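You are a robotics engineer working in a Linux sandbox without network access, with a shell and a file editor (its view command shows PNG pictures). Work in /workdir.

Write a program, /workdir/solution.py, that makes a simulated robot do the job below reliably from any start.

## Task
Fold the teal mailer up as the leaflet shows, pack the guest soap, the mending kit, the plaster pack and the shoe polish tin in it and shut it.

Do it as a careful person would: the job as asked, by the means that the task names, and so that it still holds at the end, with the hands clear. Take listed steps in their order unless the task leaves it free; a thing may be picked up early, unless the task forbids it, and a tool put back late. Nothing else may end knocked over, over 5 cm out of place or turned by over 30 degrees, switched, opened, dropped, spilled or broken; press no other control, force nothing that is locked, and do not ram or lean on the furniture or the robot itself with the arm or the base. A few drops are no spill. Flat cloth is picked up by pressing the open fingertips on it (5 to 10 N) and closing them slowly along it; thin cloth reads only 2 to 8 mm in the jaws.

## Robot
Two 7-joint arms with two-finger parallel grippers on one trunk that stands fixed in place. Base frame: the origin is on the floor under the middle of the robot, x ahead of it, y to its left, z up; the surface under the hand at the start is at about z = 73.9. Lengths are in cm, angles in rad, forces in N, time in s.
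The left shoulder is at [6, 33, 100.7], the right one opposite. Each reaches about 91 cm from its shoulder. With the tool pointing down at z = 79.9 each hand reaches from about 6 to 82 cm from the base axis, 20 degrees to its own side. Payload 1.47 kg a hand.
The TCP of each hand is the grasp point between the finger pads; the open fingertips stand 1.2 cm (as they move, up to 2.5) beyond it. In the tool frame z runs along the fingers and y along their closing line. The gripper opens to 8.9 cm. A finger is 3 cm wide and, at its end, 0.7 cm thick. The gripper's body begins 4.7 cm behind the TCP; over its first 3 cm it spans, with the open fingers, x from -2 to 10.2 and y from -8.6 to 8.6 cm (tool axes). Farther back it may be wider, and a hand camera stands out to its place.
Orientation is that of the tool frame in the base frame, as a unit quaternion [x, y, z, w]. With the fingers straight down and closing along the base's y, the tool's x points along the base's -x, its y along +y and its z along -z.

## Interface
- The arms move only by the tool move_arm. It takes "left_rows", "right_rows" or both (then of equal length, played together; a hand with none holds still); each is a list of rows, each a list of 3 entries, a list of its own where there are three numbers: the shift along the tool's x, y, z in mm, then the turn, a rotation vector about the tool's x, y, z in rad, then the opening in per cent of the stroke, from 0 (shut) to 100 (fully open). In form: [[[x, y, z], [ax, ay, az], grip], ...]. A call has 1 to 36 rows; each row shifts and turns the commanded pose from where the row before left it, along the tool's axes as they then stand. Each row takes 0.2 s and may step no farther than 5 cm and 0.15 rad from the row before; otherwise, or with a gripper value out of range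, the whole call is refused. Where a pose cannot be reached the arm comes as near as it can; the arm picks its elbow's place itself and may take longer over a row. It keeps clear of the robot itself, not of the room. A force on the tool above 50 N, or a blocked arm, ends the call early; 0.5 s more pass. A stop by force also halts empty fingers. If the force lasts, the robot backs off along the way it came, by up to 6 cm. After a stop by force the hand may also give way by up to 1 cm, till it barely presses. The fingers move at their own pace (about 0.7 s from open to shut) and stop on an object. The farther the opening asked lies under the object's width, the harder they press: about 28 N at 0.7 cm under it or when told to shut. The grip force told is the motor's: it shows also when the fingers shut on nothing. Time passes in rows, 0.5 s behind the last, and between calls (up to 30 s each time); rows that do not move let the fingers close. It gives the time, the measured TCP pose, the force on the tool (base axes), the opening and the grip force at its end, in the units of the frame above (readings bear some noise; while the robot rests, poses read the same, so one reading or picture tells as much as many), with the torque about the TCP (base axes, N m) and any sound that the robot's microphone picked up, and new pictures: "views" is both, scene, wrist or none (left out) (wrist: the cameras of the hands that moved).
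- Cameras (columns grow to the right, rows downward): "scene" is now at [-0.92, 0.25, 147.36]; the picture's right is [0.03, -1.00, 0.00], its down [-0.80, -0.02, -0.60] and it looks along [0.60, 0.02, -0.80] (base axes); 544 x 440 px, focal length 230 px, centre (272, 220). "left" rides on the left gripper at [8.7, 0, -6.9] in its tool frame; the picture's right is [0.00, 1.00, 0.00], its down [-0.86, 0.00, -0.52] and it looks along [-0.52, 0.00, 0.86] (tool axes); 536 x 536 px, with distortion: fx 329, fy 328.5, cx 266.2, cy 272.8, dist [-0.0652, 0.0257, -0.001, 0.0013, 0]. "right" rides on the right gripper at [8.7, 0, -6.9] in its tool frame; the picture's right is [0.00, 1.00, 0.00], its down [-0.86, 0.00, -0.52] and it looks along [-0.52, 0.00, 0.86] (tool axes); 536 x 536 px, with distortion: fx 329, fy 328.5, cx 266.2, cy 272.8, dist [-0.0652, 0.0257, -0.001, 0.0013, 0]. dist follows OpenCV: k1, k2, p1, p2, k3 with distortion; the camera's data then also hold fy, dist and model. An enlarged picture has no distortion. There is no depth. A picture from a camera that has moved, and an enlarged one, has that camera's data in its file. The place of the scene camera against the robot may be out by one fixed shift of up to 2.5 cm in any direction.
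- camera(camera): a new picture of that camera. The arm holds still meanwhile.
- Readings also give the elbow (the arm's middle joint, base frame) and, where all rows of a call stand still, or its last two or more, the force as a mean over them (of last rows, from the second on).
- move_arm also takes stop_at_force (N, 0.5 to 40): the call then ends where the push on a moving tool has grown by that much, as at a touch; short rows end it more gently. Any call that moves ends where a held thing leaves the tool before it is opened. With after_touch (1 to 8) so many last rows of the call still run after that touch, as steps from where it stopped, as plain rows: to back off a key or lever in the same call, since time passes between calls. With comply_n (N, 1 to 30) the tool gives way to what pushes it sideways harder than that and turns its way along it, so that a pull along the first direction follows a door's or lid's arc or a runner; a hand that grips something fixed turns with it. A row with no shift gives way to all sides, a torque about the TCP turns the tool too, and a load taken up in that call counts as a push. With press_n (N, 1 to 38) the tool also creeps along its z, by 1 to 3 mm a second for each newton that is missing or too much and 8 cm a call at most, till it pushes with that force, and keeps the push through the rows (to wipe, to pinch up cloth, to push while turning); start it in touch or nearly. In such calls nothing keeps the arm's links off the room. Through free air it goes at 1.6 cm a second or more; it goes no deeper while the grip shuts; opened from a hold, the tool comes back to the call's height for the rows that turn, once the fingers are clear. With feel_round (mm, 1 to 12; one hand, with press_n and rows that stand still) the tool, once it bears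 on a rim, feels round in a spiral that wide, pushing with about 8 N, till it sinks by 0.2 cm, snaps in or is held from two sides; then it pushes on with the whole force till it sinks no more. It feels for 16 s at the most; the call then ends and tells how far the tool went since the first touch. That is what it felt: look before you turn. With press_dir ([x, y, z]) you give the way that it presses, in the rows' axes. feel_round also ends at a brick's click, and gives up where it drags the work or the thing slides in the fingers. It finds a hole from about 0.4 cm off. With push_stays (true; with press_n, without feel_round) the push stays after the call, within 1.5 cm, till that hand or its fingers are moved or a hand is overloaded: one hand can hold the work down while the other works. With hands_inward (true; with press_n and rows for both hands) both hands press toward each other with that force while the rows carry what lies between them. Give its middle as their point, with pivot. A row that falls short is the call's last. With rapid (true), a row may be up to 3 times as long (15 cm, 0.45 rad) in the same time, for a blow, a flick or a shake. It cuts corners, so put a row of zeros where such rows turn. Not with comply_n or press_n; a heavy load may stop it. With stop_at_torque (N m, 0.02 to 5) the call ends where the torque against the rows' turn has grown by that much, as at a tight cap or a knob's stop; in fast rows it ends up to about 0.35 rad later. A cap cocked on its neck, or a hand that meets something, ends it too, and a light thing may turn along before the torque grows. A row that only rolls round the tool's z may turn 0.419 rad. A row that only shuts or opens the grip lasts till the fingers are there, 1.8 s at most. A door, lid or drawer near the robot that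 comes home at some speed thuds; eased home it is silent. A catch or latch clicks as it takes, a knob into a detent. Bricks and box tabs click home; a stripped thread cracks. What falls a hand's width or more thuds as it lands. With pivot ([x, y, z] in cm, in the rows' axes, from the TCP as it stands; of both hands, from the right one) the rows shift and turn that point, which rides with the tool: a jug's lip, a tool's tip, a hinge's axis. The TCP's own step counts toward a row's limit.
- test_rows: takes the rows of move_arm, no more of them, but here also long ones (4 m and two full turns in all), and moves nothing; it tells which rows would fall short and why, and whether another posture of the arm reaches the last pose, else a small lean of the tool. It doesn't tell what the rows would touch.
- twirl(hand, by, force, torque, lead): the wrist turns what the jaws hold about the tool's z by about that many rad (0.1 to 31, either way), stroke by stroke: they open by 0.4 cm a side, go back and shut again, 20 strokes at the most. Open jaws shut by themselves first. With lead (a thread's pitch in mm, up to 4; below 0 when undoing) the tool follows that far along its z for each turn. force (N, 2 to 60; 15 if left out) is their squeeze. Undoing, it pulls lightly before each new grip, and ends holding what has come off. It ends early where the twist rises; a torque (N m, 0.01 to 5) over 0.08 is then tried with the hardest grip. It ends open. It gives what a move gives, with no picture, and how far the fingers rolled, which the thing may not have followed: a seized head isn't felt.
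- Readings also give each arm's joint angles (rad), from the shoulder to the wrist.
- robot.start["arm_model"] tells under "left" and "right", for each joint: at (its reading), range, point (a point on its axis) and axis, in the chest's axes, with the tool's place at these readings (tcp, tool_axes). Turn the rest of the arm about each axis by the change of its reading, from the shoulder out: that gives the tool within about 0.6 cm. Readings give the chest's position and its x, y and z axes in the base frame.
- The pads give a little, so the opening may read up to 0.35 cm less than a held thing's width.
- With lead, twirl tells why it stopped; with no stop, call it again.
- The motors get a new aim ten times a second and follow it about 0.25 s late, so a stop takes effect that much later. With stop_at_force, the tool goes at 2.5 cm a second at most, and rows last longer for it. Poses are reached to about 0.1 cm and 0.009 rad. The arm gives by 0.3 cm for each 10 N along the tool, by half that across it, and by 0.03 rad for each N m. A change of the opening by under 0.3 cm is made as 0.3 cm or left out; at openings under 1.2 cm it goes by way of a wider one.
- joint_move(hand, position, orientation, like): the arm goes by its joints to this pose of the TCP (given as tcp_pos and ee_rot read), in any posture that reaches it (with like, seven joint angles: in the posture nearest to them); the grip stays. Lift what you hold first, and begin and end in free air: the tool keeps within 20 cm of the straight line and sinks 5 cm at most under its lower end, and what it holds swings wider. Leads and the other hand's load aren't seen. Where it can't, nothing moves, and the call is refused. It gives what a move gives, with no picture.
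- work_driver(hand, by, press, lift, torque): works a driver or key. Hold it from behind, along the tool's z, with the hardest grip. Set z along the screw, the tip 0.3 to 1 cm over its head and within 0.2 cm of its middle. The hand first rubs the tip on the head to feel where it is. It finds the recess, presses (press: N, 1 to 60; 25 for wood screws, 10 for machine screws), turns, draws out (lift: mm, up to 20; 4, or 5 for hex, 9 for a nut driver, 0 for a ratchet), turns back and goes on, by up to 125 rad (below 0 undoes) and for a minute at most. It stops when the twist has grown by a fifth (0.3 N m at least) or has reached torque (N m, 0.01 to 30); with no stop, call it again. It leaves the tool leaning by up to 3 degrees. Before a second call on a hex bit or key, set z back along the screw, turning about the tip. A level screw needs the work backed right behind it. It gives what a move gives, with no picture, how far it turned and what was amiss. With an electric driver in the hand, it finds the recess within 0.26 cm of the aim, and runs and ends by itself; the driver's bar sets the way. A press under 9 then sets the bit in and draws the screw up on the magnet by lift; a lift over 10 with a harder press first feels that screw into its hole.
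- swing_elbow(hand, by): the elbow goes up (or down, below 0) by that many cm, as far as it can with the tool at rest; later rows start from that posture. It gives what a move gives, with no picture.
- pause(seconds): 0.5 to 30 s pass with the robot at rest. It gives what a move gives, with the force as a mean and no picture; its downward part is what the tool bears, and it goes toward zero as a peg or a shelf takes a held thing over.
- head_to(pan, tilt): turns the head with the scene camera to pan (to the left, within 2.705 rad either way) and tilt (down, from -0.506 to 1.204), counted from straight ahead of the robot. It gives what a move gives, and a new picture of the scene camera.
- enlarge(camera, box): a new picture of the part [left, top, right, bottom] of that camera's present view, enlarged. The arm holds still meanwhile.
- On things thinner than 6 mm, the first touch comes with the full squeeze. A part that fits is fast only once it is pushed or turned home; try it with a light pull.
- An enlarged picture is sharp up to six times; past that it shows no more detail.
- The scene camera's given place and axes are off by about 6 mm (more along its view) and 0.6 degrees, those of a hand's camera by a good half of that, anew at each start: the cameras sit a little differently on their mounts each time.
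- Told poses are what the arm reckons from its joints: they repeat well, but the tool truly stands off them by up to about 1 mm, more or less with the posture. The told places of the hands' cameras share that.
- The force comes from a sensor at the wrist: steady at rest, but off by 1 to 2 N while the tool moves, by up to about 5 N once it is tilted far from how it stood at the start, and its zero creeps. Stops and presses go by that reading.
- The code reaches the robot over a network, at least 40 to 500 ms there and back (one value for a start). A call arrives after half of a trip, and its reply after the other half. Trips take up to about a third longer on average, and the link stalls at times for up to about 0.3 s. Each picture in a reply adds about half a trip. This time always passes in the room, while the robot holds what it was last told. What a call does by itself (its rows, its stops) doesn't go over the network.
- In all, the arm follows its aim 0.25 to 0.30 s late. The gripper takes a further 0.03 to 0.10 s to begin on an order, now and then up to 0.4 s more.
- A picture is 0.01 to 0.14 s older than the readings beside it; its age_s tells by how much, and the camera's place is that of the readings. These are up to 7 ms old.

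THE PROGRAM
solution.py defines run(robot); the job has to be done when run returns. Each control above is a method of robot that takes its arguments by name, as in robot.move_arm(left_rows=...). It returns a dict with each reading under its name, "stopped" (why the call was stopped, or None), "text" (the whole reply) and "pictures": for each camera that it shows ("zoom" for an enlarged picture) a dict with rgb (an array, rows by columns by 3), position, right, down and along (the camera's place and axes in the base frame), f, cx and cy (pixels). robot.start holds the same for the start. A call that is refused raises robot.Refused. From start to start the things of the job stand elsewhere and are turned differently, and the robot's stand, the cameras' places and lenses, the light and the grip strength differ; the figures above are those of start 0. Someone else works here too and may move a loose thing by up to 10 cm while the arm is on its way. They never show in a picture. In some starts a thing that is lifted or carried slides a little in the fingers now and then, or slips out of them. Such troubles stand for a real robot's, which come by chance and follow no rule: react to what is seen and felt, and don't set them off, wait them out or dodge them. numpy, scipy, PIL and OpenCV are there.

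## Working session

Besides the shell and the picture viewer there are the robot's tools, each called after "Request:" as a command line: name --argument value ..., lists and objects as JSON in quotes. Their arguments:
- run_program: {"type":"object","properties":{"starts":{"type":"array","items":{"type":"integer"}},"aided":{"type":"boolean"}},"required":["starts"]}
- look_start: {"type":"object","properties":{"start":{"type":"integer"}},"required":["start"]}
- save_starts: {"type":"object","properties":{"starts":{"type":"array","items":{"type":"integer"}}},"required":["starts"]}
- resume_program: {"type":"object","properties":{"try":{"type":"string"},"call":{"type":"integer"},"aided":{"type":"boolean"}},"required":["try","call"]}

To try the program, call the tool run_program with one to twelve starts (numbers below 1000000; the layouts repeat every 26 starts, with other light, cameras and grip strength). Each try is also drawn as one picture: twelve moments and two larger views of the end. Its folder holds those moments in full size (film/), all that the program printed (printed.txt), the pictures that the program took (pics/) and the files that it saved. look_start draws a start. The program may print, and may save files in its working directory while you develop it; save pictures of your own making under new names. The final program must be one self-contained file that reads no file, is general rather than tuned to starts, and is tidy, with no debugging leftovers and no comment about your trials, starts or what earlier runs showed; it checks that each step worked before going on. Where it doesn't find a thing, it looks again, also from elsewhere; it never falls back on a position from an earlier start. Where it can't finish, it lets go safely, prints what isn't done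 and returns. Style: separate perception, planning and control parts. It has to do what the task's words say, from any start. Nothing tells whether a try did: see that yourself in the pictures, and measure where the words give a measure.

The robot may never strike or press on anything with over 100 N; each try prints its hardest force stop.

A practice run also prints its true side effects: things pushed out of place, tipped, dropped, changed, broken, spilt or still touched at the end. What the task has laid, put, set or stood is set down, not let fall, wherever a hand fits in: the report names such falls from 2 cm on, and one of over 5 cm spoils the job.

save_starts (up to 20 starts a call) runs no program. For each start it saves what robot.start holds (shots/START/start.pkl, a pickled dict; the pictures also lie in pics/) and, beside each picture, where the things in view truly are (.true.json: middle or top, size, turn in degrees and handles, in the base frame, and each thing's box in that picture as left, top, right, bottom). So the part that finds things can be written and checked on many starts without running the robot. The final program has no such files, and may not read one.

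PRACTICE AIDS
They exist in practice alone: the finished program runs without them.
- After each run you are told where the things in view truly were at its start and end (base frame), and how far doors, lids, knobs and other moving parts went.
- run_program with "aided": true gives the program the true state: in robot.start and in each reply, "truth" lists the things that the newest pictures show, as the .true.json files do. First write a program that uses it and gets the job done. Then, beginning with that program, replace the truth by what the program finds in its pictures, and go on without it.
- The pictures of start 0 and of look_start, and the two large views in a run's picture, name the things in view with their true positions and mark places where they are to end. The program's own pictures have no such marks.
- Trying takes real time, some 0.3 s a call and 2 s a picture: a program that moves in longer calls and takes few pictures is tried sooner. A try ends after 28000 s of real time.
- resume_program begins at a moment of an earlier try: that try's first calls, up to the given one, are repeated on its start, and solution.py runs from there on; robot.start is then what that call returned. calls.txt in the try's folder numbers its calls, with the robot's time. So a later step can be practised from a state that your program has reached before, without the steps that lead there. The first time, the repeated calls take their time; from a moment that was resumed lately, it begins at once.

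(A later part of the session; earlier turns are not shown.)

```bash
cd /workdir && cat src/10_geometry.py src/40_control.py
```

```text
"""Folds the teal mailer, packs four small goods in it and shuts it.

Lengths are in cm and angles in degrees unless a name says otherwise. The mailer's own frame has its
origin on the table under the middle of its floor, u toward the lid, v to the left and z up.
"""
import re
from contextlib import suppress
from dataclasses import dataclass, replace
from functools import partial
from itertools import product

import cv2
import numpy as np
from scipy import ndimage
from scipy.optimize import least_squares
from scipy.spatial.transform import Rotation

# ======================================================================================================
# Geometry: the mailer, the hands and frames on the table
# ======================================================================================================

LEFT, RIGHT = 1, -1
HAND = {LEFT: "left", RIGHT: "right"}
UP = np.array([0.0, 0.0, 1.0])
SHOULDER = {hand: np.array([6.0, 33.0 * hand, 100.7]) for hand in HAND}
CARD = 0.3


def vec(*values):
    return np.array(values, float)


def unit(v):
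    return np.asarray(v, float) / np.linalg.norm(v)


def turn(axis, degrees):
    return cv2.Rodrigues(np.asarray(axis, float) * np.radians(degrees))[0]


def bearing_of(v):
    return np.degrees(np.arctan2(v[1], v[0]))


def apart(a, b):
    """Distance on the level, between points or arrays of them."""
    return np.linalg.norm((np.asarray(a) - b)[..., :2], axis=-1)


def wrap(degrees, period=360.0):
    return (degrees + period / 2) % period - period / 2


@dataclass(frozen=True)
class Panel:
    """One stiff piece of the blank, as it lies flat: its crease and its outline in (u, v)."""
    parent: object
    crease: tuple
    axis: tuple
    outline: tuple


def _both_halves(half):
    return tuple(half) + tuple((u, -v) for u, v in reversed(half))


def _cut_pattern():
    panels = {
        "floor": Panel(None, (-5.4, 0), (0, -1), _both_halves([(-5.4, 9.58), (5.4, 9.58)])),
        "front": Panel("floor", (-5.4, 0), (0, 1), _both_halves(
            [(-10.45, 0.3), (-10.8, 0.85), (-11.45, 1.05), (-11.45, 9.24), (-5.4, 9.24)])),
        "back": Panel("floor", (5.4, 0), (0, -1), _both_halves([(5.4, 9.24), (11.52, 9.24)])),
        "lid": Panel("back", (11.52, 0), (0, -1), _both_halves([(11.52, 8.4), (21.96, 8.4)])),
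        "tuck": Panel("lid", (21.96, 0), (0, -1), _both_halves(
            [(21.96, 7.9), (25.2, 7.9), (26.2, 7.6), (27.0, 6.8), (27.35, 5.7)])),
    }
    ear = [(5.7, 9.24), (5.7, 13.6), (6.1, 14.05), (9.8, 14.05), (11.1, 11.65), (11.3, 9.24)]
    wing = [(11.75, 8.4), (11.9, 9.4), (12.5, 10.6), (13.6, 11.8), (16.1, 13.55), (19.5, 13.55), (21.25, 8.4)]
    for side in (LEFT, RIGHT):
        for name, parent, crease, outline in (
                ("front ear", "front", 9.24, [(-u, v) for u, v in reversed(ear)]),
                ("back ear", "back", 9.24, ear),
                ("wing", "lid", 8.4, wing),
                ("outer", "floor", 9.58, [(-5.55, 9.58), (-5.55, 15.68), (5.55, 15.68), (5.55, 9.58)]),
                ("top", ("outer", side), 15.68, [(-5.15, 15.68), (-5.15, 16.35), (5.15, 16.35), (5.15, 15.68)]),
                ("inner", ("top", side), 16.35, [(-5.15, 16.35), (-4.8, 22.05), (4.8, 22.05), (5.15, 16.35)])):
            points = tuple((u, side * v) for u, v in outline[::side])
            panels[name, side] = Panel(parent, (0, side * crease), (side, 0), points)
    return panels


def along(outline, step=0.4):
    """Points that follow a closed outline, and its outward normal at each."""
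    corners = np.array(outline, float)
    sense = np.sign(cv2.contourArea(corners.astype(np.float32), oriented=True))
    points, normals = [], []
    for start, end in zip(corners, np.roll(corners, -1, axis=0)):
        count = int(np.linalg.norm(end - start) / step) + 1
        points += [start + (end - start) * (index + 0.5) / count for index in range(count)]
        normals += [unit((end - start)[::-1] * (1, -1)) * sense] * count
    return np.array(points), np.array(normals)


PANELS = _cut_pattern()
RIMS = {name: along(panel.outline) for name, panel in PANELS.items()}


def panel_frames(folds):
    """Rotation and shift that take each panel from the flat blank to where these crease angles put it."""
    frames = {None: (np.eye(3), np.zeros(3))}
    for name, panel in PANELS.items():
        rot, shift = frames[panel.parent]
        bend = turn((*panel.axis, 0), folds.get(name, 0.0))
        crease = vec(*panel.crease, CARD / 2)
        frames[name] = rot @ bend, shift + rot @ (crease - bend @ crease)
    del frames[None]
    return frames


@dataclass(frozen=True)
class Pose:
    """A hand: the point midway between its fingertips, its tool axes and its opening."""
    tip: np.ndarray
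    rot: np.ndarray
    width: float = 0.0

    @property
    def tcp(self):
        return self.tip - self.rot[:, 2] * finger_reach(self.width)

    @property
    def lowest(self):
        """The height of the lowest corner of the shut fingertips."""
        return self.tip[2] + np.min(SHUT_TIP @ self.rot[2])

    def shifted(self, by):
        return replace(self, tip=self.tip + by)

    def backed(self, by):
        return self.shifted(-self.rot[:, 2] * by)

    def opened(self, width):
        return replace(self, width=width)

    def turned(self, about, axis, degrees):
        rot = turn(axis, degrees)
        return replace(self, tip=about + rot @ (self.tip - about), rot=rot @ self.rot)


def finger_reach(width):
    """How far the fingertips stand beyond the TCP; they swing on 5.5 cm links."""
    return np.sqrt(5.5 ** 2 - (width / 2 - 0.89) ** 2) - 3.0


def attitude(lean_x, lean_y, heading):
    """Tool axes with the wrist leaning so far toward x and y, and the camera on the side of the heading."""
    return turn((-lean_y, lean_x, 0), 1.0) @ turn(UP, heading) @ np.diag([1.0, -1.0, -1.0])


def lean_and_heading(pose, hand):
    """The reverse of attitude, with the heading inside the span that this hand's wrist can roll through."""
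    back = -pose.rot[:, 2]
    lean = back[:2] / max(np.hypot(*back[:2]), 1e-9) * np.degrees(np.arccos(np.clip(back[2], -1, 1)))
    camera = turn((-lean[1], lean[0], 0), -1.0) @ pose.rot[:, 0]
    middle = bearing_of(pose.tip - SHOULDER[hand]) - 15.0 * hand
    return vec(*lean, middle + wrap(bearing_of(camera) - middle))


def wrist_joint(pose, toward):
    """It lies behind the tool and beside its axis, on the side where the arm comes from."""
    axis = pose.rot[:, 2]
    inward = toward - pose.tcp
    return pose.tcp - 24.7 * axis + 7.6 * unit(inward - axis * (inward @ axis))


def stretch(pose, hand):
    return np.linalg.norm(wrist_joint(pose, SHOULDER[hand]) - SHOULDER[hand])


def hand_boxes(width):
    """Boxes in the tool frame that enclose a hand: its camera first, then its body, links and fingers."""
    half, tip = width / 2, finger_reach(width)
    boxes = [((3.7, 10.8), (-1.6, 1.6), (-13.0, -6.2)), ((-3.9, 3.9), (-5.1, 5.1), (-32.0, -4.7)),
             ((-6.2, -3.7), (-1.8, 1.8), (-13.0, -8.3))]
    for side in (1, -1):
        for thick, reach, rise, length in ((1.8, min(half + 5.4, 8.8), 5.4, 3), (1.8, half + 3, 4, 2), (1.6, half + 1.4, 0, 4)):
            boxes.append(((-thick, thick), sorted((side * half * (rise == 0), side * reach)), (tip - rise - length, tip - rise)))
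    return np.array(boxes)


def hand_hulls(pose):
    return [np.array(list(product(*box))) @ pose.rot.T + pose.tcp for box in hand_boxes(pose.width) + (-0.15, 0.15)]


def forearm_hulls(pose, elbow):
    ball = 6.5 * np.array([unit(way) for way in product((-1, 0, 1), repeat=3) if any(way)])
    return [middle + ball for middle in np.linspace(wrist_joint(pose, elbow), elbow, 7)]


def hand_meets(pose, points):
    """Whether any of the points lies in the hand, or in its way as it comes along its axis."""
    local, boxes = ((points - pose.tcp) @ pose.rot)[:, None], hand_boxes(pose.width)
    return bool(np.any(np.all((local < boxes[..., 1]) & (local > boxes[..., 0] - (0, 0, 8)), axis=-1)))


SHUT_TIP = np.array([(a * x, b * y, z) for x, y, z in ((1.5, 0.65, 0.0), (0.6, 1.3, -0.85))
                     for a in (1, -1) for b in (1, -1)])


@dataclass(frozen=True)
class Site:
    """A frame on the table. With side = RIGHT it is mirrored, so that v counts outward on that side."""
    origin: np.ndarray
    yaw: float
    side: int = LEFT

    def on(self, side):
        return replace(self, side=side)

    def direction(self, u, v, z):
        return turn(UP, self.yaw) @ vec(u, self.side * v, z)

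    def point(self, u, v, z):
        return self.origin + self.direction(u, v, z)

    def local(self, point):
        return (np.asarray(point) - self.origin) @ turn(UP, self.yaw) * (1, self.side, 1)

    def rot(self, aim):
        lean_u, lean_v, heading = aim
        return turn(UP, self.yaw) @ attitude(lean_u, self.side * lean_v, self.side * heading)

    def pose(self, at, aim, width=0.0):
        return Pose(self.point(*at), self.rot(aim), width)

    def against(self, panel, spot, folds, aim, gap=0.0, inside=False):
        """Shut fingertips that touch a panel's outside (or inside) at a spot of the flat blank."""
        rot, shift = panel_frames(folds)[panel]
        yaw = turn(UP, self.yaw)
        point = self.origin + yaw @ (rot @ vec(spot[0], self.side * spot[1], CARD * inside) + shift)
        normal = yaw @ rot[:, 2] * (1 if inside else -1)
        tool = self.rot(aim)
        return Pose(point + normal * (gap - np.min(SHUT_TIP @ tool.T @ normal)), tool)

    def pinching(self, panel, spot, folds, bearing, camera):
        """Jaws shut on a panel, with their tips at a spot of the flat blank.

        The wrist lies in the panel's plane, at a bearing from u toward v as the blank lies flat; the camera is
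        a quarter turn further on (1) or back (-1).
        """
        rot, shift = panel_frames(folds)[panel]
        yaw = turn(UP, self.yaw)
        point = self.origin + yaw @ (rot @ vec(spot[0], self.side * spot[1], CARD / 2) + shift)
        wrist, lens = (yaw @ rot @ turn(UP, self.side * angle)[:, 0] for angle in (bearing, bearing + 90 * camera))
        return Pose(point, np.column_stack([lens, np.cross(lens, wrist), -wrist]))


@dataclass(frozen=True)
class Mailer:
    """Where the mailer lies and how far each crease is folded."""
    site: Site
    folds: dict

    @property
    def walled(self):
        return all(self.folds.get(("outer", side), 0) > 80 for side in HAND)

    def moved(self, x, y, yaw):
        return replace(self, site=Site(self.site.origin + vec(x, y, 0), self.site.yaw + yaw))

    def refolded(self, changes):
        return replace(self, folds={**self.folds, **changes})

    def frames(self):
        yaw = turn(UP, self.site.yaw)
        return {name: (yaw @ rot, self.site.origin + yaw @ shift)
                for name, (rot, shift) in panel_frames(self.folds).items()}

    def faces(self, eye=UP * 1000):
        """The outline of each panel on the side that is turned to the eye."""
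        return [np.insert(PANELS[name].outline, 2, CARD * ((eye - shift) @ rot[:, 2] > 0), axis=1) @ rot.T + shift
                for name, (rot, shift) in self.frames().items()]

    def cloud(self):
        """Points all over the card."""
        rings = [(np.insert(RIMS[name][0] * part + RIMS[name][0].mean(axis=0) * (1 - part), 2, CARD / 2, axis=1), frame)
                 for name, frame in self.frames().items() for part in (1.0, 0.65, 0.3)]
        return np.vstack([ring @ rot.T + shift for ring, (rot, shift) in rings])


@dataclass(frozen=True)
class Place(Site):
    """The frame under a good, with u along it. After a fall the good may stand on its narrow side."""
    standing: bool = False


@dataclass(frozen=True)
class Good:
    """A thing to pack: its size, its colours with the least share of each, and the least sharpness of its edges."""
    name: str
    length: float
    breadth: float
    height: float
    colours: tuple
    sharpness: float = 0.3

    @property
    def round(self):
        return self.length == self.breadth

    def rims(self, place):
        """Points round the good's two broad faces, and the outward normal of its side at each."""
        u, v = self.length / 2, self.breadth / 2
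        corners = [(u * np.cos(angle), v * np.sin(angle)) for angle in np.radians(range(0, 360, 15))]
        rim, outward = (np.insert(part, 2, 0, axis=1)
                        for part in along(corners if self.round else [(u, v), (-u, v), (-u, -v), (u, -v)], 0.3))
        rot = turn(UP, place.yaw) @ turn((1, 0, 0), 90 * place.standing)
        middle = place.origin + UP * (v if place.standing else self.height / 2)
        return middle + np.array([rim + UP * self.height * half for half in (-0.5, 0.5)]) @ rot.T, outward @ rot.T

    def cloud(self, place):
        rims = self.rims(place)[0]
        return np.vstack([np.vstack(rims * part + rims.mean(axis=1, keepdims=True) * (1 - part)) for part in (1.1, 0.7, 0.3)])


# Colours are ranges of how much pinker, yellower and lighter than the table's wood something is.
WOOD = (-0.16, 0.12), (-0.1, 0.22), (-0.8, 0.45)
PINK = (0.23, 0.9), (-0.6, -0.1), (-1.0, 0.6)
YELLOW = (-2.0, -0.25), (0.25, 2.0), (-1.0, 0.6)
WHITE = (0.0, 0.23), (-0.6, -0.1), (-0.6, 0.9)
RED = (0.23, 2.0), (-0.6, 0.2), (-1.5, 0.6)
BLACK = (-0.4, 0.4), (-0.6, 0.3), (-4.0, -0.65)
GLARE = (0.0, 0.4), (-0.7, -0.1), (-1.0, 0.9)
SOAP = Good("guest soap", 5.6, 3.8, 1.8, ((PINK, 0.4),))
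KIT = Good("mending kit", 6.2, 4.0, 1.7, ((YELLOW, 0.4),))
PLASTERS = Good("plaster pack", 6.4, 3.6, 1.7, ((WHITE, 0.3), (RED, 0.012)))
TIN = Good("shoe polish tin", 4.8, 4.8, 1.7, ((BLACK, 0.17), (GLARE, 0.0)), 0.48)
GOODS = SOAP, KIT, PLASTERS, TIN

# ======================================================================================================
# Control: moving the hands, taking pictures and the steps of the job
# ======================================================================================================

STROKE = 8.88
FAST, STEADY, SLOW = 4.0, 1.2, 0.5


class Setback(Exception):
    """A step did not go as planned."""


class Arms:
    """Plays lists of poses on one hand or both and keeps track of what was commanded."""

    def __init__(self, robot):
        self.robot = robot
        self.reply = robot.start
        self.pose = {hand: self.measured(hand) for hand in HAND}
        self.heard = ""

    def measured(self, hand):
        name = HAND[hand]
        rot = Rotation.from_quat(self.reply[name + "_ee_rot"]).as_matrix()
        width = float(np.clip(self.reply[name + "_gripper_width"], 0, STROKE))
        return Pose(vec(*self.reply[name + "_tcp_pos"]) + rot[:, 2] * finger_reach(width), rot, width)

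    def elbow(self, hand):
        return vec(*self.reply[HAND[hand] + "_elbow"])

    def holds(self, hand):
        """Whether something keeps the jaws from closing as far as they were told."""
        return 0.12 < self.measured(hand).width - self.pose[hand].width < 1.4

    def go(self, hand, *poses, pace=FAST, **options):
        return self.together({hand: poses}, pace=pace, **options)

    def together(self, paths, pace=FAST, carrying=False, **options):
        """Goes through the poses at up to `pace` cm a row. True if a touch that was asked for ended it."""
        steps = self._steps(paths, pace)
        while steps:
            for hand in paths:
                self._keep_elbow_in(hand)
            rows, wanted = {hand: [] for hand in steps[0]}, dict(self.pose)
            for step in steps[:36]:
                for hand, pose in step.items():
                    rows[hand].append(self._row(self.pose[hand], pose))
                    self.pose[hand] = pose
            text = self._call(self.robot.move_arm, **{HAND[hand] + "_rows": rows[hand] for hand in rows}, **options)
            if not self.reply["stopped"] and "out of reach" not in text:
                steps = steps[36:]
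                continue
            for hand in HAND:
                self._take_measured(hand)
            if "as much as was asked" in text:
                return True
            done = min(36, len(steps))
            if "left the tool" in text and (not carrying or all(map(self.holds, paths))):
                # Card that gives way between the jaws reads as a lost grip: go on from where the call ended.
                done = min([done, *map(int, re.findall(r"stopped in row (\d+)", text))]) - 1
            elif self.reply["stopped"]:
                raise Setback(self.reply["stopped"])
            elif any(np.linalg.norm(pose.tip - self.pose[hand].tip) > 1 + pace for hand, pose in steps[done - 1].items()):
                raise Setback("a pose is out of reach")
            steps = [{**wanted, **step} for step in steps[done:]]
            steps[:1] = steps and self._steps({hand: [pose] for hand, pose in steps[0].items()}, pace)
        return False

    def _splay(self, hand):
        """How far the elbow stands out sideways from over the line between shoulder and wrist."""
        line = wrist_joint(self.pose[hand], self.elbow(hand)) - SHOULDER[hand]
        return (self.elbow(hand) - SHOULDER[hand]) @ unit(np.cross(UP, line)) * hand

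    def _keep_elbow_in(self, hand):
        """The arm knows nothing of the walls beside the table."""
        if self._splay(hand) > 8 and hand * self.elbow(hand)[1] > 44:
            with suppress(Setback):
                self._call(self.robot.swing_elbow, hand=HAND[hand], by=25)

    def cramped(self, hand):
        """Whether the shoulder has wound itself up or the elbow has swung inward."""
        return abs(self.reply[HAND[hand] + "_joint angles"][0]) > 2.3 or self._splay(hand) < -4

    def go_by_joints(self, hand, pose):
        with suppress(Setback):
            self._call(self.robot.joint_move, hand=HAND[hand], position=pose.tcp.tolist(), like=easy_posture(hand, pose),
                       orientation=Rotation.from_matrix(pose.rot).as_quat().tolist())
            self._take_measured(hand)

    def press(self, hand, newtons):
        """Bears straight down with this force until the hand is moved again."""
        pose = self.pose[hand]
        rows = {HAND[hand] + "_rows": [self._row(pose, pose)] * 8}
        self._call(self.robot.move_arm, **rows, press_n=newtons, press_dir=(-pose.rot[2]).tolist(), push_stays=True)
        self._take_measured(hand)

    def ease_off(self, hand):
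        """Ends a press, which has left the commanded pose below the true one."""
        self.go(hand, self.pose[hand].shifted(UP * 4.5), pace=STEADY)
        self._take_measured(hand)

    def _call(self, control, **arguments):
        try:
            self.reply = control(**arguments)
        except self.robot.Refused as refusal:
            for hand in HAND:
                self._take_measured(hand)
            raise Setback(str(refusal)) from refusal
        self.heard += self.reply["text"]
        return self.reply["text"]

    def _take_measured(self, hand):
        now, width = self.measured(hand), self.pose[hand].width
        self.pose[hand] = Pose(now.tcp + now.rot[:, 2] * finger_reach(width), now.rot, width)

    def _steps(self, paths, pace):
        steps, last = [], dict(self.pose)
        for index in range(max(map(len, paths.values()))):
            goal = {hand: path[min(index, len(path) - 1)] for hand, path in paths.items()}
            aims = {hand: (lean_and_heading(last[hand], hand), lean_and_heading(goal[hand], hand)) for hand in goal}
            count = 1
            for hand, (start, end) in aims.items():
                swing = np.hypot(*(end - start)[:2]) + abs(end[2] - start[2])
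                way = np.linalg.norm(goal[hand].tip - last[hand].tip)
                count = max(count, int(np.ceil(max(way / pace, swing / 8.2) - 1e-6)))
            for part in np.arange(1, count + 1) / count:
                steps.append({hand: Pose(last[hand].tip + part * (goal[hand].tip - last[hand].tip),
                                         attitude(*(start + part * (end - start))),
                                         last[hand].width + part * (goal[hand].width - last[hand].width))
                              for hand, (start, end) in aims.items()})
            last.update(goal)
        return steps

    @staticmethod
    def _row(start, end):
        shift = start.rot.T @ (end.tcp - start.tcp) * 10
        twist = Rotation.from_matrix(start.rot.T @ end.rot).as_rotvec()
        return [shift.tolist(), twist.tolist(), float(np.clip(end.width / STROKE * 100, 0, 100))]



class Eyes:
    """Takes pictures, corrected by what is known of how each camera sits and what tone it gives the wood."""

    def __init__(self, robot, arms):
        self.robot = robot
        self.arms = arms
        self.errors = {camera: np.zeros(6) for camera in CAMERA_PLAY}
        self.wood = {}
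        self.whole_scene = None

    def scene(self):
        self.whole_scene = self._view("scene", self.robot.camera(camera="scene")["pictures"]["scene"])
        return self.whole_scene

    def wrist(self, hand):
        return self._view(HAND[hand], self.robot.camera(camera=HAND[hand])["pictures"][HAND[hand]])

    def close_up(self, point, half):
        """The scene enlarged, so that it shows `half` cm above and below the point."""
        size = vec(*self.whole_scene.rgb.shape[1::-1])
        reach = size * min(0.5, half * self.whole_scene.scale(point) / size[1])
        middle = np.clip(self.whole_scene.project(point), reach, size - reach)
        box = np.round(np.r_[middle - reach, middle + reach]).astype(int).tolist()
        return self._view("scene", self.robot.enlarge(camera="scene", box=box)["pictures"]["zoom"])

    def turn_head(self, pan, tilt):
        self.robot.head_to(pan=np.radians(pan), tilt=np.radians(tilt))

    def _view(self, camera, picture):
        hands, elbows = ({hand: reading(hand) for hand in HAND} for reading in (self.arms.measured, self.arms.elbow))
        return View.of(camera, picture, hands, elbows).corrected(self.errors[camera])
```

```bash
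cd /workdir && cat src/30_planning.py src/35_folding.py
```

```text
# ======================================================================================================
# Planning: where the mailer, the goods and the hands are to go
# ======================================================================================================

FULL_STRETCH = 62.5


def rest_pose(hand, bench=None):
    """Out of the way and out of the scene camera's sight of the work."""
    bearing = 14 * hand + (0.8 * bearing_of(bench.origin) if bench else 0)
    return Pose(SHOULDER[hand] + turn(UP, bearing) @ vec(46, 0, -5), attitude(0, 0, bearing - 50 * hand))


def easy_posture(hand, pose):
    """Rough joint angles (rad) for an upright tool, with the elbow a little out and no joint near its stop."""
    bearing = bearing_of(pose.tip - SHOULDER[hand])
    roll = lean_and_heading(pose, hand)[2] - bearing
    return [np.radians(-hand * bearing) - 1.0, 0.25, 1.1, 1.95, -0.2, 1.2, np.radians(hand * roll) + 0.2]


def overlook(point, hand, roll):
    """The hand high over a point, or as near as it gets, and rolled so far from the line of its arm."""
    out = (point - SHOULDER[hand]) * (1, 1, 0)
    rot = attitude(0, 0, bearing_of(out) + roll)
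    short = np.linalg.norm(out) - np.clip(np.linalg.norm(out), 32, 60)
    return Pose(point - unit(out) * short + rot[:, 0] * 4 + UP * 27, rot)


def work_bench(edge):
    """Where the mailer is folded: square in front of the robot if the table allows it, else as near as both arms reach."""
    wished = vec(np.clip(14 - edge.local(np.zeros(3))[0] / np.cos(np.radians(edge.yaw)), 49, 52), 0, 0)
    sites = (Site(vec(x, y, edge.origin[2]), 0.25 * y) for x in range(49, 55) for y in range(-18, 19))
    return min(sites, key=lambda site: apart(site.origin, wished) + 0.5 * abs(site.origin[0] - wished[0])
               + 5 * max(0, 7 - edge.local(site.origin)[0]))


def brink(edge, bench):
    """Where the flat blank lies with its front wall over the table's edge, so that a finger gets under it."""
    return Site(edge.point(7.0, edge.local(bench.origin)[1], 0), edge.yaw)


# ---- Sliding the flat blank: a shut fingertip stands in each of two opposite notches of its outline ----

def _notch_pairs():
    for side in (LEFT, RIGHT):
        by_front_ear = (-5.55, -14.05 * side), (-1, 0), (0, -side)
        for opposite in (((5.55, 14.05 * side), (1, 0), (0, side)), ((21.25, 8.4 * side), (0.95, 0.32 * side), (0, side))):
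            yield {LEFT: by_front_ear, RIGHT: opposite}
            yield {LEFT: opposite, RIGHT: by_front_ear}


def in_notch(site, notch, hand, play=0.15):
    corner, normals = site.point(*notch[0], 0), np.array([site.direction(*normal, 0) for normal in notch[1:]])
    out = (corner - SHOULDER[hand])[:2]
    rot = attitude(*-unit(out) * np.clip((np.linalg.norm(out) - 61) * 1.6, 0, 11), bearing_of(out) + 90 * hand)
    fingertip = SHUT_TIP[:4] @ rot.T
    off = np.linalg.solve(normals[:, :2], play - np.min(fingertip @ normals.T, axis=0))
    return Pose(corner + vec(*off, -0.08 - fingertip[:, 2].min()), rot)


def _slide(site, goal, edge, notches):
    """The places through which the fingertips in these notches can take the blank toward the goal."""
    swing, start, end = wrap(goal.yaw - site.yaw), site.point(4, 0, 0), goal.point(4, 0, 0)
    overhang = min(-10, edge.local(np.vstack(Mailer(site, {}).faces()))[:, 0].min())
    course = []
    for part in np.linspace(0, 1, int(max(abs(swing) / 4, apart(start, end) / 1.5)) + 2):
        yaw = site.yaw + swing * part
        place = Site(Site(start + (end - start) * part, yaw).point(-4, 0, 0), yaw)
        tips = [in_notch(place, notches[hand], hand).tip for hand in HAND]
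        inward = max(0, -0.8 - edge.local(tips)[:, 0].min(),
                     overhang - edge.local(np.vstack(Mailer(place, {}).faces()))[:, 0].min())
        place = Site(place.origin + edge.direction(inward, 0, 0), yaw)
        in_reach = all(25 < stretch(in_notch(place, notches[hand], hand), hand) < FULL_STRETCH + 1 for hand in HAND)
        if not in_reach or abs(bearing_of(tips[0] - tips[1]) - 90) > 62 or (inward > 0.01 and not course):
            break
        course.append(place)
    return course


def next_slide(site, goal, edge):
    """The pair of notches that takes the blank farthest, with its course."""
    slides = [(notches, _slide(site, goal, edge, notches)) for notches in _notch_pairs()]
    return max(slides, key=lambda slide: (len(slide[1]), -sum(notch[0][0] for notch in slide[0].values())))


def lies_at(site, goal):
    u, v, _ = goal.local(site.origin)
    return abs(u) < 1.0 and abs(v) < 3.5 and abs(wrap(site.yaw - goal.yaw)) < 5


def stays(site, seen):
    return apart(site.origin, seen.origin) < 1.5 and abs(wrap(site.yaw - seen.yaw)) < 6


def ground_needed(site, edge, bench):
    """Outlines of what the blank and the fingers pass over, from here to the edge and on to the bench."""
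    goal, places = brink(edge, bench), [site]
    for _ in range(4):
        if not lies_at(places[-1], goal):
            places += next_slide(places[-1], goal, edge)[1]
    by_notches = _both_halves([(-9, 17.5), (9, 17.5), (9, 12), (25, 12)])
    by_flaps = _both_halves([(-12, 15), (-5, 28), (4, 28), (16, 16)])
    outlines = [face for place in places + [goal] for face in Mailer(place, {}).faces()]
    outlines += [[place.point(u, v, 0) for u, v in by_notches] for place in places[1:]]
    return outlines + [[bench.point(u, v, 0) for u, v in by_flaps]]


# ---- The goods ----

def distances_to(outlines, plan):
    return depth_in(~plan.cover(outlines)) * plan.cell


def in_the_way(place, outlines):
    distances = distances_to(outlines, Plan(place.origin, 8, 0.5))
    return distances[16, 16] < 6.0


def spare_place(room, edge, outlines, others, hand, near):
    """The nearest roomy spot within easy reach of the hand that is clear of these outlines and other goods."""
    points = room.plan.points()
    reach = apart(points, SHOULDER[hand])
    slack = np.min([room.clearance - 6.5, edge.local(points)[..., 0] - 6, distances_to(outlines, room.plan) - 8,
                    reach - 31, 61 - reach, *(apart(points, other.origin) - 11.5 for other in others)], axis=0)
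    cost = apart(points, near) + 30 * np.maximum(-slack, 0)
    best = np.unravel_index(cost.argmin(), cost.shape)
    return points[best] if slack[best] > -2.5 else None


@dataclass(frozen=True)
class Grip:
    """Open jaws astride a good, the hand they belong to and the width that they will close on."""
    hand: int
    pose: Pose
    span: float


def _grip(site, hand, span, lean, play=2.4):
    """The jaws close along the site's v and lean toward its u, where the camera is."""
    rise = max(0.8, 0.35 + 1.5 * abs(np.sin(np.radians(lean))))
    return Grip(hand, site.pose((-0.015 * lean, 0, rise), (lean, 0, 0), min(span + play, 8.8)), span)


def _fits(grip, obstacles):
    roll = grip.hand * (lean_and_heading(grip.pose, grip.hand)[2] - bearing_of(grip.pose.tip - SHOULDER[grip.hand]))
    return -168 < roll < 150 and 22 < stretch(grip.pose, grip.hand) < FULL_STRETCH and not hand_meets(grip.pose, obstacles)


def _ways_round(good, place, crosswise):
    """Frames under the good along whose v the jaws may close, with the width there."""
    if place.standing:
        return [(Site(place.origin + UP, place.yaw + yaw), good.height) for yaw in (0, 180) if crosswise]
    if good.round:
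        return [(Site(place.origin, yaw), good.length) for yaw in range(0, 360, 15)]
    return [(Site(place.origin, place.yaw + yaw), good.length if yaw % 180 else good.breadth)
            for yaw in ((90, 270, 0, 180) if crosswise else (90, 270))]


def nearer_hand(point):
    return min(HAND, key=lambda hand: apart(point, SHOULDER[hand]))


def moving_grip(good, place, obstacles):
    """The most upright grip that reaches the good, or None."""
    hand = nearer_hand(place.origin)
    out = bearing_of(place.origin - SHOULDER[hand])
    ways = sorted(_ways_round(good, place, True), key=lambda way: abs(wrap(way[0].yaw - out)))
    grips = (_grip(site, hand, span, lean, play)
             for play in (2.4, 1.0) for lean in sorted(range(-55, 31, 5), key=abs) for site, span in ways)
    return next((grip for grip in grips if _fits(grip, obstacles)), None)


def tipped_over(pose, place, away_from):
    """The hand tilts a standing good so far that it lies down when the jaws open."""
    side = np.copysign(1, place.local(away_from)[1])
    return pose.turned(place.point(0, -0.85 * side, 0), place.direction(side, 0, 0), 40)


# For each row of goods in the mailer: its u, and how far the hand leans away from the lid to reach it.
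ROWS = {"back": (2.6, 29), "front": (-1.8, 6)}


def packing_grip(good, place, obstacles, slot):
    """A grip on the good's ends from which it can be set down in the slot, or None."""
    hand = nearer_hand(place.origin)
    grips = [_grip(site, hand, span, ROWS[slot[1]][1]) for site, span in _ways_round(good, place, False)]
    return min((grip for grip in grips if _fits(grip, obstacles)), default=None,
               key=lambda grip: hand * lean_and_heading(grip.pose, hand)[2])


def free_slot(place, taken):
    """The first side and row that is clear of the spots in the mailer where goods lie, or else the clearest."""
    hand = nearer_hand(place.origin)
    return max(product((hand, -hand), ROWS),
               key=lambda slot: min([3.8] + [apart(spot, vec(ROWS[slot[1]][0], 4 * slot[0], 0)) for spot in taken]))


def slot_spot(good, slot):
    """The goods lie two by two, lengthwise across the mailer, with room for a finger between them."""
    side, row = slot
    return vec(ROWS[row][0] - 0.3 * good.round, side * (7.1 - good.length / 2), CARD)


def slot_pose(site, good, slot, hand):
    """The good stands on its inner bottom edge, tipped a little, so that the hand clears the side wall."""
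    side, row = slot
    level = _grip(Site(site.point(*slot_spot(good, slot)), site.yaw + 180), hand, good.length, ROWS[row][1]).pose
    return level.turned(site.point(0, side * (7.1 - good.length), CARD), site.direction(side, 0, 0), 14)


def yard(site):
    """The ground round the walled mailer that the hands need for packing and shutting it."""
    return [[site.point(u, v, 0) for u, v in _both_halves([(-12, 17), (16, 17)])]]


def beside(pose, site, hand, v=27.0):
    """The pose moved out to the hand's own side, till it is at least so far from the site's middle line."""
    side = site.on(hand)
    return pose.shifted(side.direction(0, max(0, v - side.local(pose.tip)[1]), 0))


def way_in(site, hand, held, down):
    """Low over the table to the mailer's side, then over its wall in front of the lid's wing."""
    over = down.backed(-7.8 / down.rot[2, 2])
    u, v, height = site.on(hand).local(over.tip)
    stops = (-2, 27, 4), (-2.8, 19, height), (-2.8, v, height), (u, v, height)
    lifted = held.shifted(UP * 2.6)
    return [lifted, beside(lifted, site, hand), *(replace(over, tip=site.on(hand).point(*stop)) for stop in stops)]


# ---- Folding: the poses are given for a hand on its own side of the mailer ----

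# The states in which the folds may be found when a step has been cut short.
FRONT_STATES = [{"front": wall, ("front ear", LEFT): ears, ("front ear", RIGHT): ears} for wall, ears in ((80, -15), (40, 0), (0, 0))]
BACK_STATES = [{"back": back, "lid": lid} for back, lid in ((60, -13), (30, 0), (0, 0))]
LID_STATES = [{"lid": lid, "tuck": tuck} for lid, tuck in ((-12, 55), (-12, 0), (15, 65), (50, 60), (70, 105), (90, 90))]


def side_states(hand):
    return [side_folds(hand, outer, roll) for outer, roll in ((0, 0), (50, 10), (50, 65), (50, 115), (90, 180))]


def front_grip(mailer, hand):
    return mailer.site.on(hand).pinching("front", (-8.4, 6), mailer.folds, 176, -1)


def wing_grip(mailer, hand):
    return mailer.site.on(hand).pinching(("wing", hand), (17.6, 10.4), mailer.folds, 88, -1)


def tuck_grip(mailer, hand):
    return mailer.site.on(hand).pinching("tuck", (24.7, 3.0), mailer.folds, 68, 1)


def ears_grip(mailer, hand, height=2.4):
    """Both ears of a side at once: drawing them down pulls the front and back walls upright."""
    return mailer.site.on(hand).pose((0.1, 9.24, height), (-7, 0, -180))


def side_grip(mailer, hand):
    return over_side_wall(mailer.site, hand, 9.27, 3.0)


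def over_side_wall(site, hand, v, height, width=0.0):
    return site.on(hand).pose((-0.8, v, height), (-4, 0, -180), width)


def floor_hold(site, hand):
    return site.on(hand).against("floor", (3.1, 1.5), {}, (0, 30, 0), gap=0.2, inside=True)


def front_push(site, hand, angle):
    aim = np.interp(angle, (60, 130), (-42, -36)), -3, 0
    return site.on(hand).against("front", (-10.5, 2.6), {"front": angle}, aim)


def held_up(bench, hand, angle):
    """The blank as it goes from leaning on its tuck to lying on the bench, while its back wall folds."""
    along_, down = np.clip((angle / 95, (angle - 15) / 80), 0, 1)
    folds = {"front": np.interp(angle, (0, 60), (68, 78)), "floor": np.interp(angle, (0, 70), (-38, 0)),
             "back": angle, "lid": min(0, 100 - angle), ("wing", hand): np.interp(angle, (0, 40, 110), (22, 0, -8))}
    return Mailer(Site(bench.point(-6 * (1 - along_), 0, 20.2 * (1 - down)), bench.yaw), folds)


# For each ear: the spot that the fingertips push, and how the hand leans at three angles of the fold.
EARS = {"back ear": ((7.6, 13.2), ((-15, -8, 50), (55, -15, 50), (165, -22, 40))),
        "front ear": ((-8.0, 13.2), ((-25, -8, 42), (90, 0, 42), (165, 12, 36)))}


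def ear_push(mailer, hand, ear, angle, gap=0.0):
    (u, v), leans = EARS[ear]
    angles, lean_u, lean_v = np.transpose(leans)
    folds = {**mailer.folds, (ear, hand): angle}
    if ear == "back ear":
        folds["back"] += np.interp(angle, (0, 40, 90, 165), (0, 12, 10, 8))
    aim = np.interp(angle, angles, lean_u), np.interp(angle, angles, lean_v), -82
    poses = [mailer.site.on(hand).against((ear, hand), (u + np.sign(u) * rise, v), folds, aim, gap)
             for rise in np.linspace(0, 2.2, 12)]
    return next((pose for pose in poses if pose.lowest > mailer.site.origin[2] + 0.5), poses[-1])


def wing_squeeze(mailer, hand):
    return mailer.site.on(hand).pinching("lid", (17.2, 4.5), mailer.folds, 80, -1)


def wing_push(mailer, hand, angle, gap=0.0):
    """One finger folds the wing in while the other comes round behind the lid."""
    frames, squeeze = mailer.refolded({("wing", hand): angle}).frames(), wing_squeeze(mailer, hand)
    (rot, shift), inward = frames["wing", hand], frames["lid"][0][:, 2]
    pad = rot @ vec(17.2, 12.3 * hand, -gap) + shift - inward * np.interp(angle, (0, 37, 80, 100), (1.3, 0.65, 0.65, 0))
    width = 5.0 if angle < 95 else (pad - squeeze.tip) @ inward + 1.1
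    return Pose(pad - inward * width / 2, squeeze.rot, width)


def side_folds(hand, outer, roll):
    return {("outer", hand): outer, ("top", hand): roll / 2, ("inner", hand): roll / 2}


def side_push(mailer, hand, outer, roll=6.0):
    aim = -4, np.interp(outer + roll, (30, 96), (38, 25)), np.interp(outer, (25, 80), (-140, -180))
    return mailer.site.on(hand).against(("inner", hand), (-0.8, 20.4), side_folds(hand, outer, roll), aim)


def top_push(mailer, hand, angle):
    """Close above the wall's two upper creases, where the lower one has much the longer lever and gives first."""
    folds = {("outer", hand): 90, ("top", hand): angle, ("inner", hand): 5}
    aim = -4, np.interp(angle, (0, 55), (27, 12)), -180
    return mailer.site.on(hand).against(("inner", hand), (-0.8, np.interp(angle, (30, 55), (17.8, 18.4))), folds, aim)


def under_side(site, hand):
    return site.on(hand).pose((-0.8, 21.2, 1.15), (-4, 38, -140))


ROLLS = ((72, 10, 3.5, 2.6), (85, 10, 6, 2.9), (100, 10, 6, 2.8), (115, 8, 4.5, 2.5), (130, 5, 3.1, 2.4), (145, 2, 2.5, 2.6))


def side_roll(mailer, hand, roll, lean, width, lever):
    """One finger rolls the inner wall over, `lever` cm from its crease, while the jaws come astride the wall."""
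    site = mailer.site.on(hand)
    rot, shift = mailer.refolded(side_folds(hand, 90, roll)).frames()["inner", hand]
    tool = site.rot((-4, lean, -180))
    outward = tool[:, 1] * np.sign(tool[:, 1] @ site.direction(0, 1, 0))
    spot = rot @ vec(-0.8, hand * (16.35 + lever), 0) + shift
    return Pose(spot + outward * (width / 2 + 0.65 * (roll < 90 - lean)), tool, width)


def side_lift(mailer, hand, outer):
    """The jaws astride a side wall that is half rolled and has sprung outward."""
    site = mailer.site.on(hand)
    return side_roll(mailer, hand, *ROLLS[2]).turned(site.point(0, 9.58, 0), site.direction(hand, 0, 0), outer - 90)


def side_view(site, hand):
    """From here the hand's camera sees how far the lid stands open."""
    return site.on(hand).pose((0, 22, 22), (0, 30, 90), 8.0)


def back_stop(mailer, hand):
    return mailer.site.on(hand).against("back", (8.2, 4.5), mailer.folds, (22, 58, 0), gap=-0.1)


def _on_lid(lid, tuck, panel, u):
    """A point on the outside of the lid or tuck and the normal there, in the mailer's frame."""
    rot, shift = panel_frames({"back": 90, "lid": lid, "tuck": tuck})[panel]
    return rot @ vec(u, 0, 0) + shift, -rot[:, 2]


def _astride(site, hand, front, rear):
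    span = rear - front
    aim = -np.degrees(np.arctan2(span[2], span[0])), 0, 90
    return site.on(hand).pose((front + rear) / 2 + (0, -3.0, 0), aim, np.linalg.norm(span))


LID_SWING = ((-12, 62, 3.7), (-7, 75, 3.8), (0, 85), (15, 94), (28, 103), (42, 114), (52, 117), (62, 116), (71, 106, 2.7))
LID_LANDING = ((77, -5.8, 7.2), (88, -6.2, 7.3))


def lid_push(site, hand, lid, tuck, lever=3.9):
    """One finger bends the tuck in, `lever` cm from its crease, and the other comes to bear on the lid."""
    spot, normal = _on_lid(lid, tuck, "tuck", 21.96 + lever)
    if lid >= 40:
        return _astride(site, hand, spot, _on_lid(lid, tuck, "lid", 16.5)[0])
    lean = turn((0, 1, 0), np.interp(lid + tuck, (40, 110), (-20, -2)))
    finger = np.array([(0, 0, 0), (-0.65, 0, 0), (-1.3, 0, 0.85)]) @ lean.T
    pad = spot - finger[np.argmin(finger @ normal)]
    return _astride(site, hand, pad, pad + lean[:, 0] * np.interp(lid, (0, 30), (7.5, 5.8)))


def lid_press(site, hand, lid, u, height):
    """The rear finger presses the lid down while the front one leaves the tuck to the front wall."""
    return _astride(site, hand, vec(u, 0, height), _on_lid(lid, 90, "lid", 16.5)[0])
```

```bash
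cd /workdir && sed -n 1,330p src/50_job.py
```

```text
ROUGH_LEVEL = 74.0


class Job:
    """The steps of the job. Each begins and ends with the hands at rest, and raises Setback if it did not work."""

    def __init__(self, robot):
        self.arms = Arms(robot)
        self.eyes = Eyes(robot, self.arms)
        self.mailer = self.edge = self.bench = self.room = None
        self.places = {}
        self.packed = {}
        self.locked = set()
        self.loaded_hand = None

    def attempt(self, step, states=({},)):
        """Does a step; after a setback it lets go, looks how things stand and begins anew. True once it has worked."""
        for again in range(5):
            try:
                if again and self.room:
                    self.look(states=states)
                    self._search_goods([good for good in GOODS if good not in {**self.places, **self.packed}])
                step()
                return True
            except Setback as setback:
                print("Setback:", setback)
                self._let_go()
        return False

    def _let_go(self):
        """Sets down what is held in the air and takes both hands away."""
        arms = self.arms
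        for hand in sorted(HAND, key=lambda hand: hand == self.loaded_hand):
            with suppress(Setback):
                if hand == self.loaded_hand and arms.holds(hand):
                    height = self.edge.local(arms.pose[hand].tip)[2]
                    arms.go(hand, arms.pose[hand].shifted(UP * (0.7 - height)), pace=SLOW, stop_at_force=5)
            with suppress(Setback):
                if np.linalg.norm(arms.pose[hand].tip - rest_pose(hand, self.bench).tip) > 1:
                    self._release(hand, min(arms.measured(hand).width + 1.2, STROKE))
                    self._withdraw(hand)
        self.loaded_hand = None
        with suppress(Setback):
            self.rest()

    # ---- Looking ----

    def survey(self):
        """Finds the blank, feels the table's height, aligns the cameras and finds the edge and the goods."""
        arms, eyes = self.arms, self.eyes
        eyes.errors = {camera: np.zeros(6) for camera in CAMERA_PLAY}
        arms.together({hand: [arms.pose[hand].opened(0)] for hand in HAND})
        for hand in HAND:
            arms.go_by_joints(hand, rest_pose(hand))
        self.rest()
        blank = self._search_blank()
        middle, views, level = blank.site.point(6, 0, 0), [], None
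        for hand in (nearer_hand(middle), -nearer_hand(middle)):
            level = level or self._feel_level(hand, blank)
            for roll in (-90 * hand, 90 * hand):
                arms.go(hand, overlook(middle, hand, roll))
                views.append(eyes.wrist(hand))
            arms.go(hand, rest_pose(hand))
        self.rest()
        views.append(eyes.close_up(middle, 25))
        again, _ = fit_mailer(views[-1:], blank)
        if apart(again.site.origin, blank.site.origin) > 0.8:
            raise Setback("the blank has been moved")
        eyes.errors, self.mailer = calibrate(views, Mailer(Site(vec(*again.site.origin[:2], level), again.site.yaw), {}))
        views = [view.corrected(eyes.errors[view.camera]) for view in views]
        middle = self.mailer.site.point(6, 0, 0)
        eyes.wood = {camera: wood_tone([view for view in views if view.camera == camera], middle) for camera in CAMERA_PLAY}
        self.edge = front_edge(views[:-1], eyes.wood, middle)
        if self.edge is None:
            raise Setback("the table's edge is not to be seen")
        self.bench = work_bench(self.edge)
        self._search_goods(GOODS)
        self.room = map_room(views + [eyes.scene()], eyes.wood, self.mailer, self.places.values())

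    def _search_blank(self):
        for pan in (None, 0, -35, 35):
            if pan is not None:
                self.eyes.turn_head(pan, 50)
            view = self.eyes.scene()
            fits = [fit_mailer([view], spot_mailer(view, {}, ROUGH_LEVEL + error)) for error in range(-4, 5, 2)]
            blank, match = max(fits, key=lambda fit: fit[1])
            if match > 0.65:
                return blank
        raise Setback("the blank is not to be seen")

    def _feel_level(self, hand, blank):
        above = overlook(blank.site.point(4, 0, 0), hand, -90 * hand)
        above = replace(above, tip=vec(*blank.site.point(4, 0, 0)[:2], ROUGH_LEVEL + 3.5))
        self.arms.go(hand, above.shifted(UP * 6), above)
        if not self.arms.go(hand, above.shifted(-UP * 8), pace=0.3, stop_at_force=4):
            raise Setback("the table was not felt")
        level = self.arms.measured(hand).tip[2] - CARD
        self.arms.go(hand, above)
        return level

    def _search_goods(self, goods):
        """Looks from the head and from the hands till it has seen all these goods."""
        missing, views = list(goods), self._views_of_table()
        for good in goods:
            self.places.pop(good, None)
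        while missing:
            view, around, radius = next(views, (None, None, None))
            if view is None:
                raise Setback(f"the {missing[0].name} is not to be seen")
            missing = [good for good in missing if not self._find(good, view, around, radius)]
        self.rest()

    def _find(self, good, view, around, radius):
        for place in find_good(view, self.eyes.wood, self.edge, good, around, radius, alone=radius > 9):
            spot = self.mailer.site.local(place.origin)
            if self.mailer.walled and abs(spot[0]) < 5.4 and abs(spot[1]) < 9:
                if all(apart(spot, other) > 1.5 for other in self.packed.values()):
                    self.packed[good] = spot
                    return True
            elif all(apart(place.origin, other.origin) > 3 for other in self._others(good).values()):
                self.places[good] = place
                return True
        return False

    def _views_of_table(self):
        """Views to search, each with the middle and the radius of what it is good for."""
        site = self.mailer.site
        across = self.edge.local(site.origin)[1]
        if self.room:
            yield self.eyes.close_up(site.origin, 25), site.origin, 36
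        for side in HAND:
            around = self.edge.point(22, across + 28 * side, 0)
            yield self.eyes.close_up(around, 28), around, 42
        if self.mailer.walled:
            self.arms.go(LEFT, *(site.pose((-3.5, v, 15), (-8, 0, -90)) for v in (27, 9)))
            view = self.eyes.wrist(LEFT)
            self._withdraw(LEFT)
            yield view, site.point(0, 0, CARD), 9
        for inward, sideways, side in product((14, 34), (25, 50), HAND):
            around = self.edge.point(inward, across + sideways * side, 0)
            hand = nearer_hand(around)
            self.arms.together({hand: [overlook(around, hand, 0)], -hand: [rest_pose(-hand, self.bench)]})
            yield self.eyes.wrist(hand), around, 42

    def _others(self, good):
        return {other: place for other, place in self.places.items() if other != good}

    def _obstacles(self, good):
        return np.vstack([self.mailer.cloud()] + [other.cloud(place) for other, place in self._others(good).items()])

    def look(self, *creases, hand=None, states=({},)):
        """Measures where the mailer is and how far these creases are folded, also from a hand if one is named.

        Of several states that its folds may be in, the one that fits best is taken. Gives the head's view.
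        """
        def best_fit(mailer):
            fits = [fit_mailer(views, mailer.refolded(state), (*creases, *state)) for state in states]
            return max(fits, key=lambda fit: fit[1])

        views = [self.eyes.close_up(self.mailer.site.point(5, 0, 4), 23)] + ([self.eyes.wrist(hand)] if hand else [])
        seen, match = best_fit(self.mailer)
        if match < 0.75:
            spotted = spot_mailer(self.eyes.scene(), self.mailer.folds, self.edge.origin[2])
            views[0] = self.eyes.close_up(spotted.site.point(5, 0, 4), 23)
            seen, match = max((seen, match + 0.05), best_fit(spotted), key=lambda fit: fit[1])
        if match < 0.55:
            raise Setback("the mailer does not look as it should")
        self.mailer = seen
        return views[0]

    def _confirm_place(self):
        """Raises Setback if the mailer is seen elsewhere than it should be; the hands may hide too much of it to tell."""
        known = self.mailer
        with suppress(Setback):
            self.look()
        if not stays(known.site, self.mailer.site):
            raise Setback("the mailer has been moved")
        self.mailer = known

    # ---- Moves that many steps share ----

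    def rest(self):
        poses = {hand: rest_pose(hand, self.bench) for hand in HAND}
        if any(np.linalg.norm(pose.tcp - self.arms.pose[hand].tcp) > 0.01 for hand, pose in poses.items()):
            self.arms.together({hand: [pose] for hand, pose in poses.items()})
        for hand in filter(self.arms.cramped, HAND):
            self.arms.go_by_joints(hand, poses[hand])

    def _withdraw(self, hand):
        raised = self.arms.pose[hand].shifted(UP * 4)
        self.arms.go(hand, beside(raised, self.bench, hand) if self.bench else raised)

    def _note(self, folds):
        self.mailer = self.mailer.refolded(folds)

    def _take(self, hand, grip_on, opening, run_up=7.0, creases=()):
        """Brings the open jaws before the card, looks where it is just then and pinches it."""
        known, loose = self.mailer.site, not self.arms.holds(-hand)
        self.arms.go(hand, grip_on(self.mailer, hand).opened(opening).backed(run_up))
        self.look(*creases, hand=hand)
        if loose and not stays(known, self.mailer.site):
            raise Setback("the mailer has been moved")
        self._pinch(hand, grip_on(self.mailer, hand), opening, run_up)
        if loose:
            self._confirm_place()

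    def _pinch(self, hand, grip, opening, run_up=7.0):
        self.arms.go(hand, grip.opened(opening).backed(run_up))
        self._approach(hand, grip.opened(opening))
        self.arms.go(hand, grip, grip)
        if not self.arms.holds(hand):
            raise Setback("the jaws missed the card")

    def _approach(self, hand, *poses, newtons=14, pace=SLOW):
        if self.arms.go(hand, *poses, pace=pace, stop_at_force=newtons):
            raise Setback("something is in the hand's way")

    def _seat(self):
        """Slides the mailer back to the bench if it has come away from there."""
        site, bench = self.mailer.site, self.bench
        if apart(site.origin, bench.origin) > 3.5 or abs(wrap(site.yaw - bench.yaw)) > 10:
            hand = RIGHT if site.yaw > 10 else LEFT
            self._take(hand, front_grip, 4)
            self.mailer = replace(self.mailer, site=bench)
            self.arms.go(hand, front_grip(self.mailer, hand), pace=STEADY)
            self._unpinch(hand)
            self.rest()
            self.look()

    def _unpinch(self, hand, opening=3.0, run_up=7.0):
        free = self.arms.pose[hand].opened(opening)
        self.arms.go(hand, free, free, free.backed(run_up))

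    # ---- Making room ----

    def lay_ready(self):
        """Sets the goods aside that are in the way and slides the blank to the table's edge."""
        goal = brink(self.edge, self.bench)
        for _ in range(7):
            self._clear(ground_needed(self.mailer.site, self.edge, self.bench))
            if lies_at(self.mailer.site, goal):
                return
            self._slide_blank(*next_slide(self.mailer.site, goal, self.edge))
            self.rest()
            self.look()
        raise Setback("the blank does not come to the edge")

    def _slide_blank(self, notches, course):
        if len(course) < 2:
            raise Setback("the blank is out of the hands' reach")
        first, last = ({hand: in_notch(place, notches[hand], hand, 0.9) for hand in HAND} for place in (course[0], course[-1]))
        self.arms.together({hand: [first[hand].shifted(UP * height) for height in (10, 2)] for hand in HAND})
        self.arms.together({hand: [first[hand]] for hand in HAND}, pace=1.0)
        self._confirm_place()
        self.arms.together({hand: [in_notch(place, notches[hand], hand) for place in course] + [last[hand]]
                            for hand in HAND}, pace=1.5)
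        self.mailer = Mailer(course[-1], {})
        self.arms.together({hand: [last[hand].shifted(UP * 8)] for hand in HAND})

    def _clear(self, outlines):
        blocking = [good for good, place in self.places.items() if in_the_way(place, outlines)]
        for good in sorted(blocking, key=lambda good: -apart(self.places[good].origin, self.bench.origin)):
            self._set_aside(good, outlines)
        if blocking:
            self.look()

    def _set_aside(self, good, outlines):
        arms, others = self.arms, self._others(good).values()
        grip, start = self._pick(good, partial(moving_grip, obstacles=self._obstacles(good)))
        end = spare_place(self.room, self.edge, outlines, others, grip.hand, start.origin)
        if end is None:
            raise Setback(f"there is no room for the {good.name}")
        way = np.linspace(start.origin, end, 30)
        lift = UP * (2.6 if any(apart(way, other.origin).min() < 9 for other in others) else 1.0)
        held = arms.pose[grip.hand]
        down = held.shifted(end - start.origin)
        arms.go(grip.hand, held.shifted(lift), down.shifted(lift), down.shifted(lift), pace=2.0, carrying=True)
        self._set_down(grip.hand, down.shifted(-UP * 0.1))
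        self.places[good] = Place(end, start.yaw)
        if start.standing:
            arms.go(grip.hand, tipped_over(arms.pose[grip.hand], self.places[good], self.mailer.site.origin), pace=SLOW)
        self._release(grip.hand, grip.span + 1.6)
        self.rest()

    def _reach_for(self, good, choose):
        """Brings the open jaws over the good, following it if it has been moved meanwhile."""
        looked_from = None
        for _ in range(5):
            grip = choose(good, self.places[good])
            if grip is None:
                raise Setback(f"no hand can take the {good.name} as it lies")
            hand, hover = grip.hand, grip.pose.backed(6)
            if looked_from and apart(hover.tip, looked_from.tip) < 2.5 and np.trace(hover.rot @ looked_from.rot.T) > 2.6:
                return grip
            high = hover.shifted(UP * 9 + unit(SHOULDER[hand] - hover.tip) * max(0, stretch(hover, hand) - 57))
            self.arms.together({hand: [beside(high, self.bench, hand, 20), high, hover], -hand: [rest_pose(-hand, self.bench)]})
            self._find(good, self.eyes.wrist(hand), self.places.pop(good).origin, 14)
            if good not in self.places:
                break
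            looked_from = hover
        raise Setback(f"the {good.name} is not seen from the hand")

    def _pick(self, good, choose):
        """Closes the jaws on the good, going after it if it is not where it was seen. Gives the grip and the place."""
        for _ in range(3):
            grip = self._reach_for(good, choose)
            self.arms.go(grip.hand, grip.pose.backed(4.5))
            if not self.arms.go(grip.hand, grip.pose, pace=SLOW, stop_at_force=8):
                self.arms.go(grip.hand, *[grip.pose.opened(grip.span - 0.45)] * 3)
                if self.arms.holds(grip.hand):
                    self.loaded_hand = grip.hand
                    return grip, self.places.pop(good)
            self._release(grip.hand, grip.pose.width)
        raise Setback(f"the jaws do not get hold of the {good.name}")

    def _set_down(self, hand, *poses):
        self.arms.go(hand, *poses, pace=SLOW, stop_at_force=5, carrying=True)
        if not self.arms.holds(hand):
            raise Setback("the jaws have lost what they held")

    def _release(self, hand, opening):
        free = self.arms.pose[hand].opened(opening)
        self.arms.go(hand, free, free, free.backed(2), pace=STEADY)
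        if hand == self.loaded_hand:
            self.loaded_hand = None
        self.arms.go(hand, free.backed(9))

    # ---- Folding ----
```

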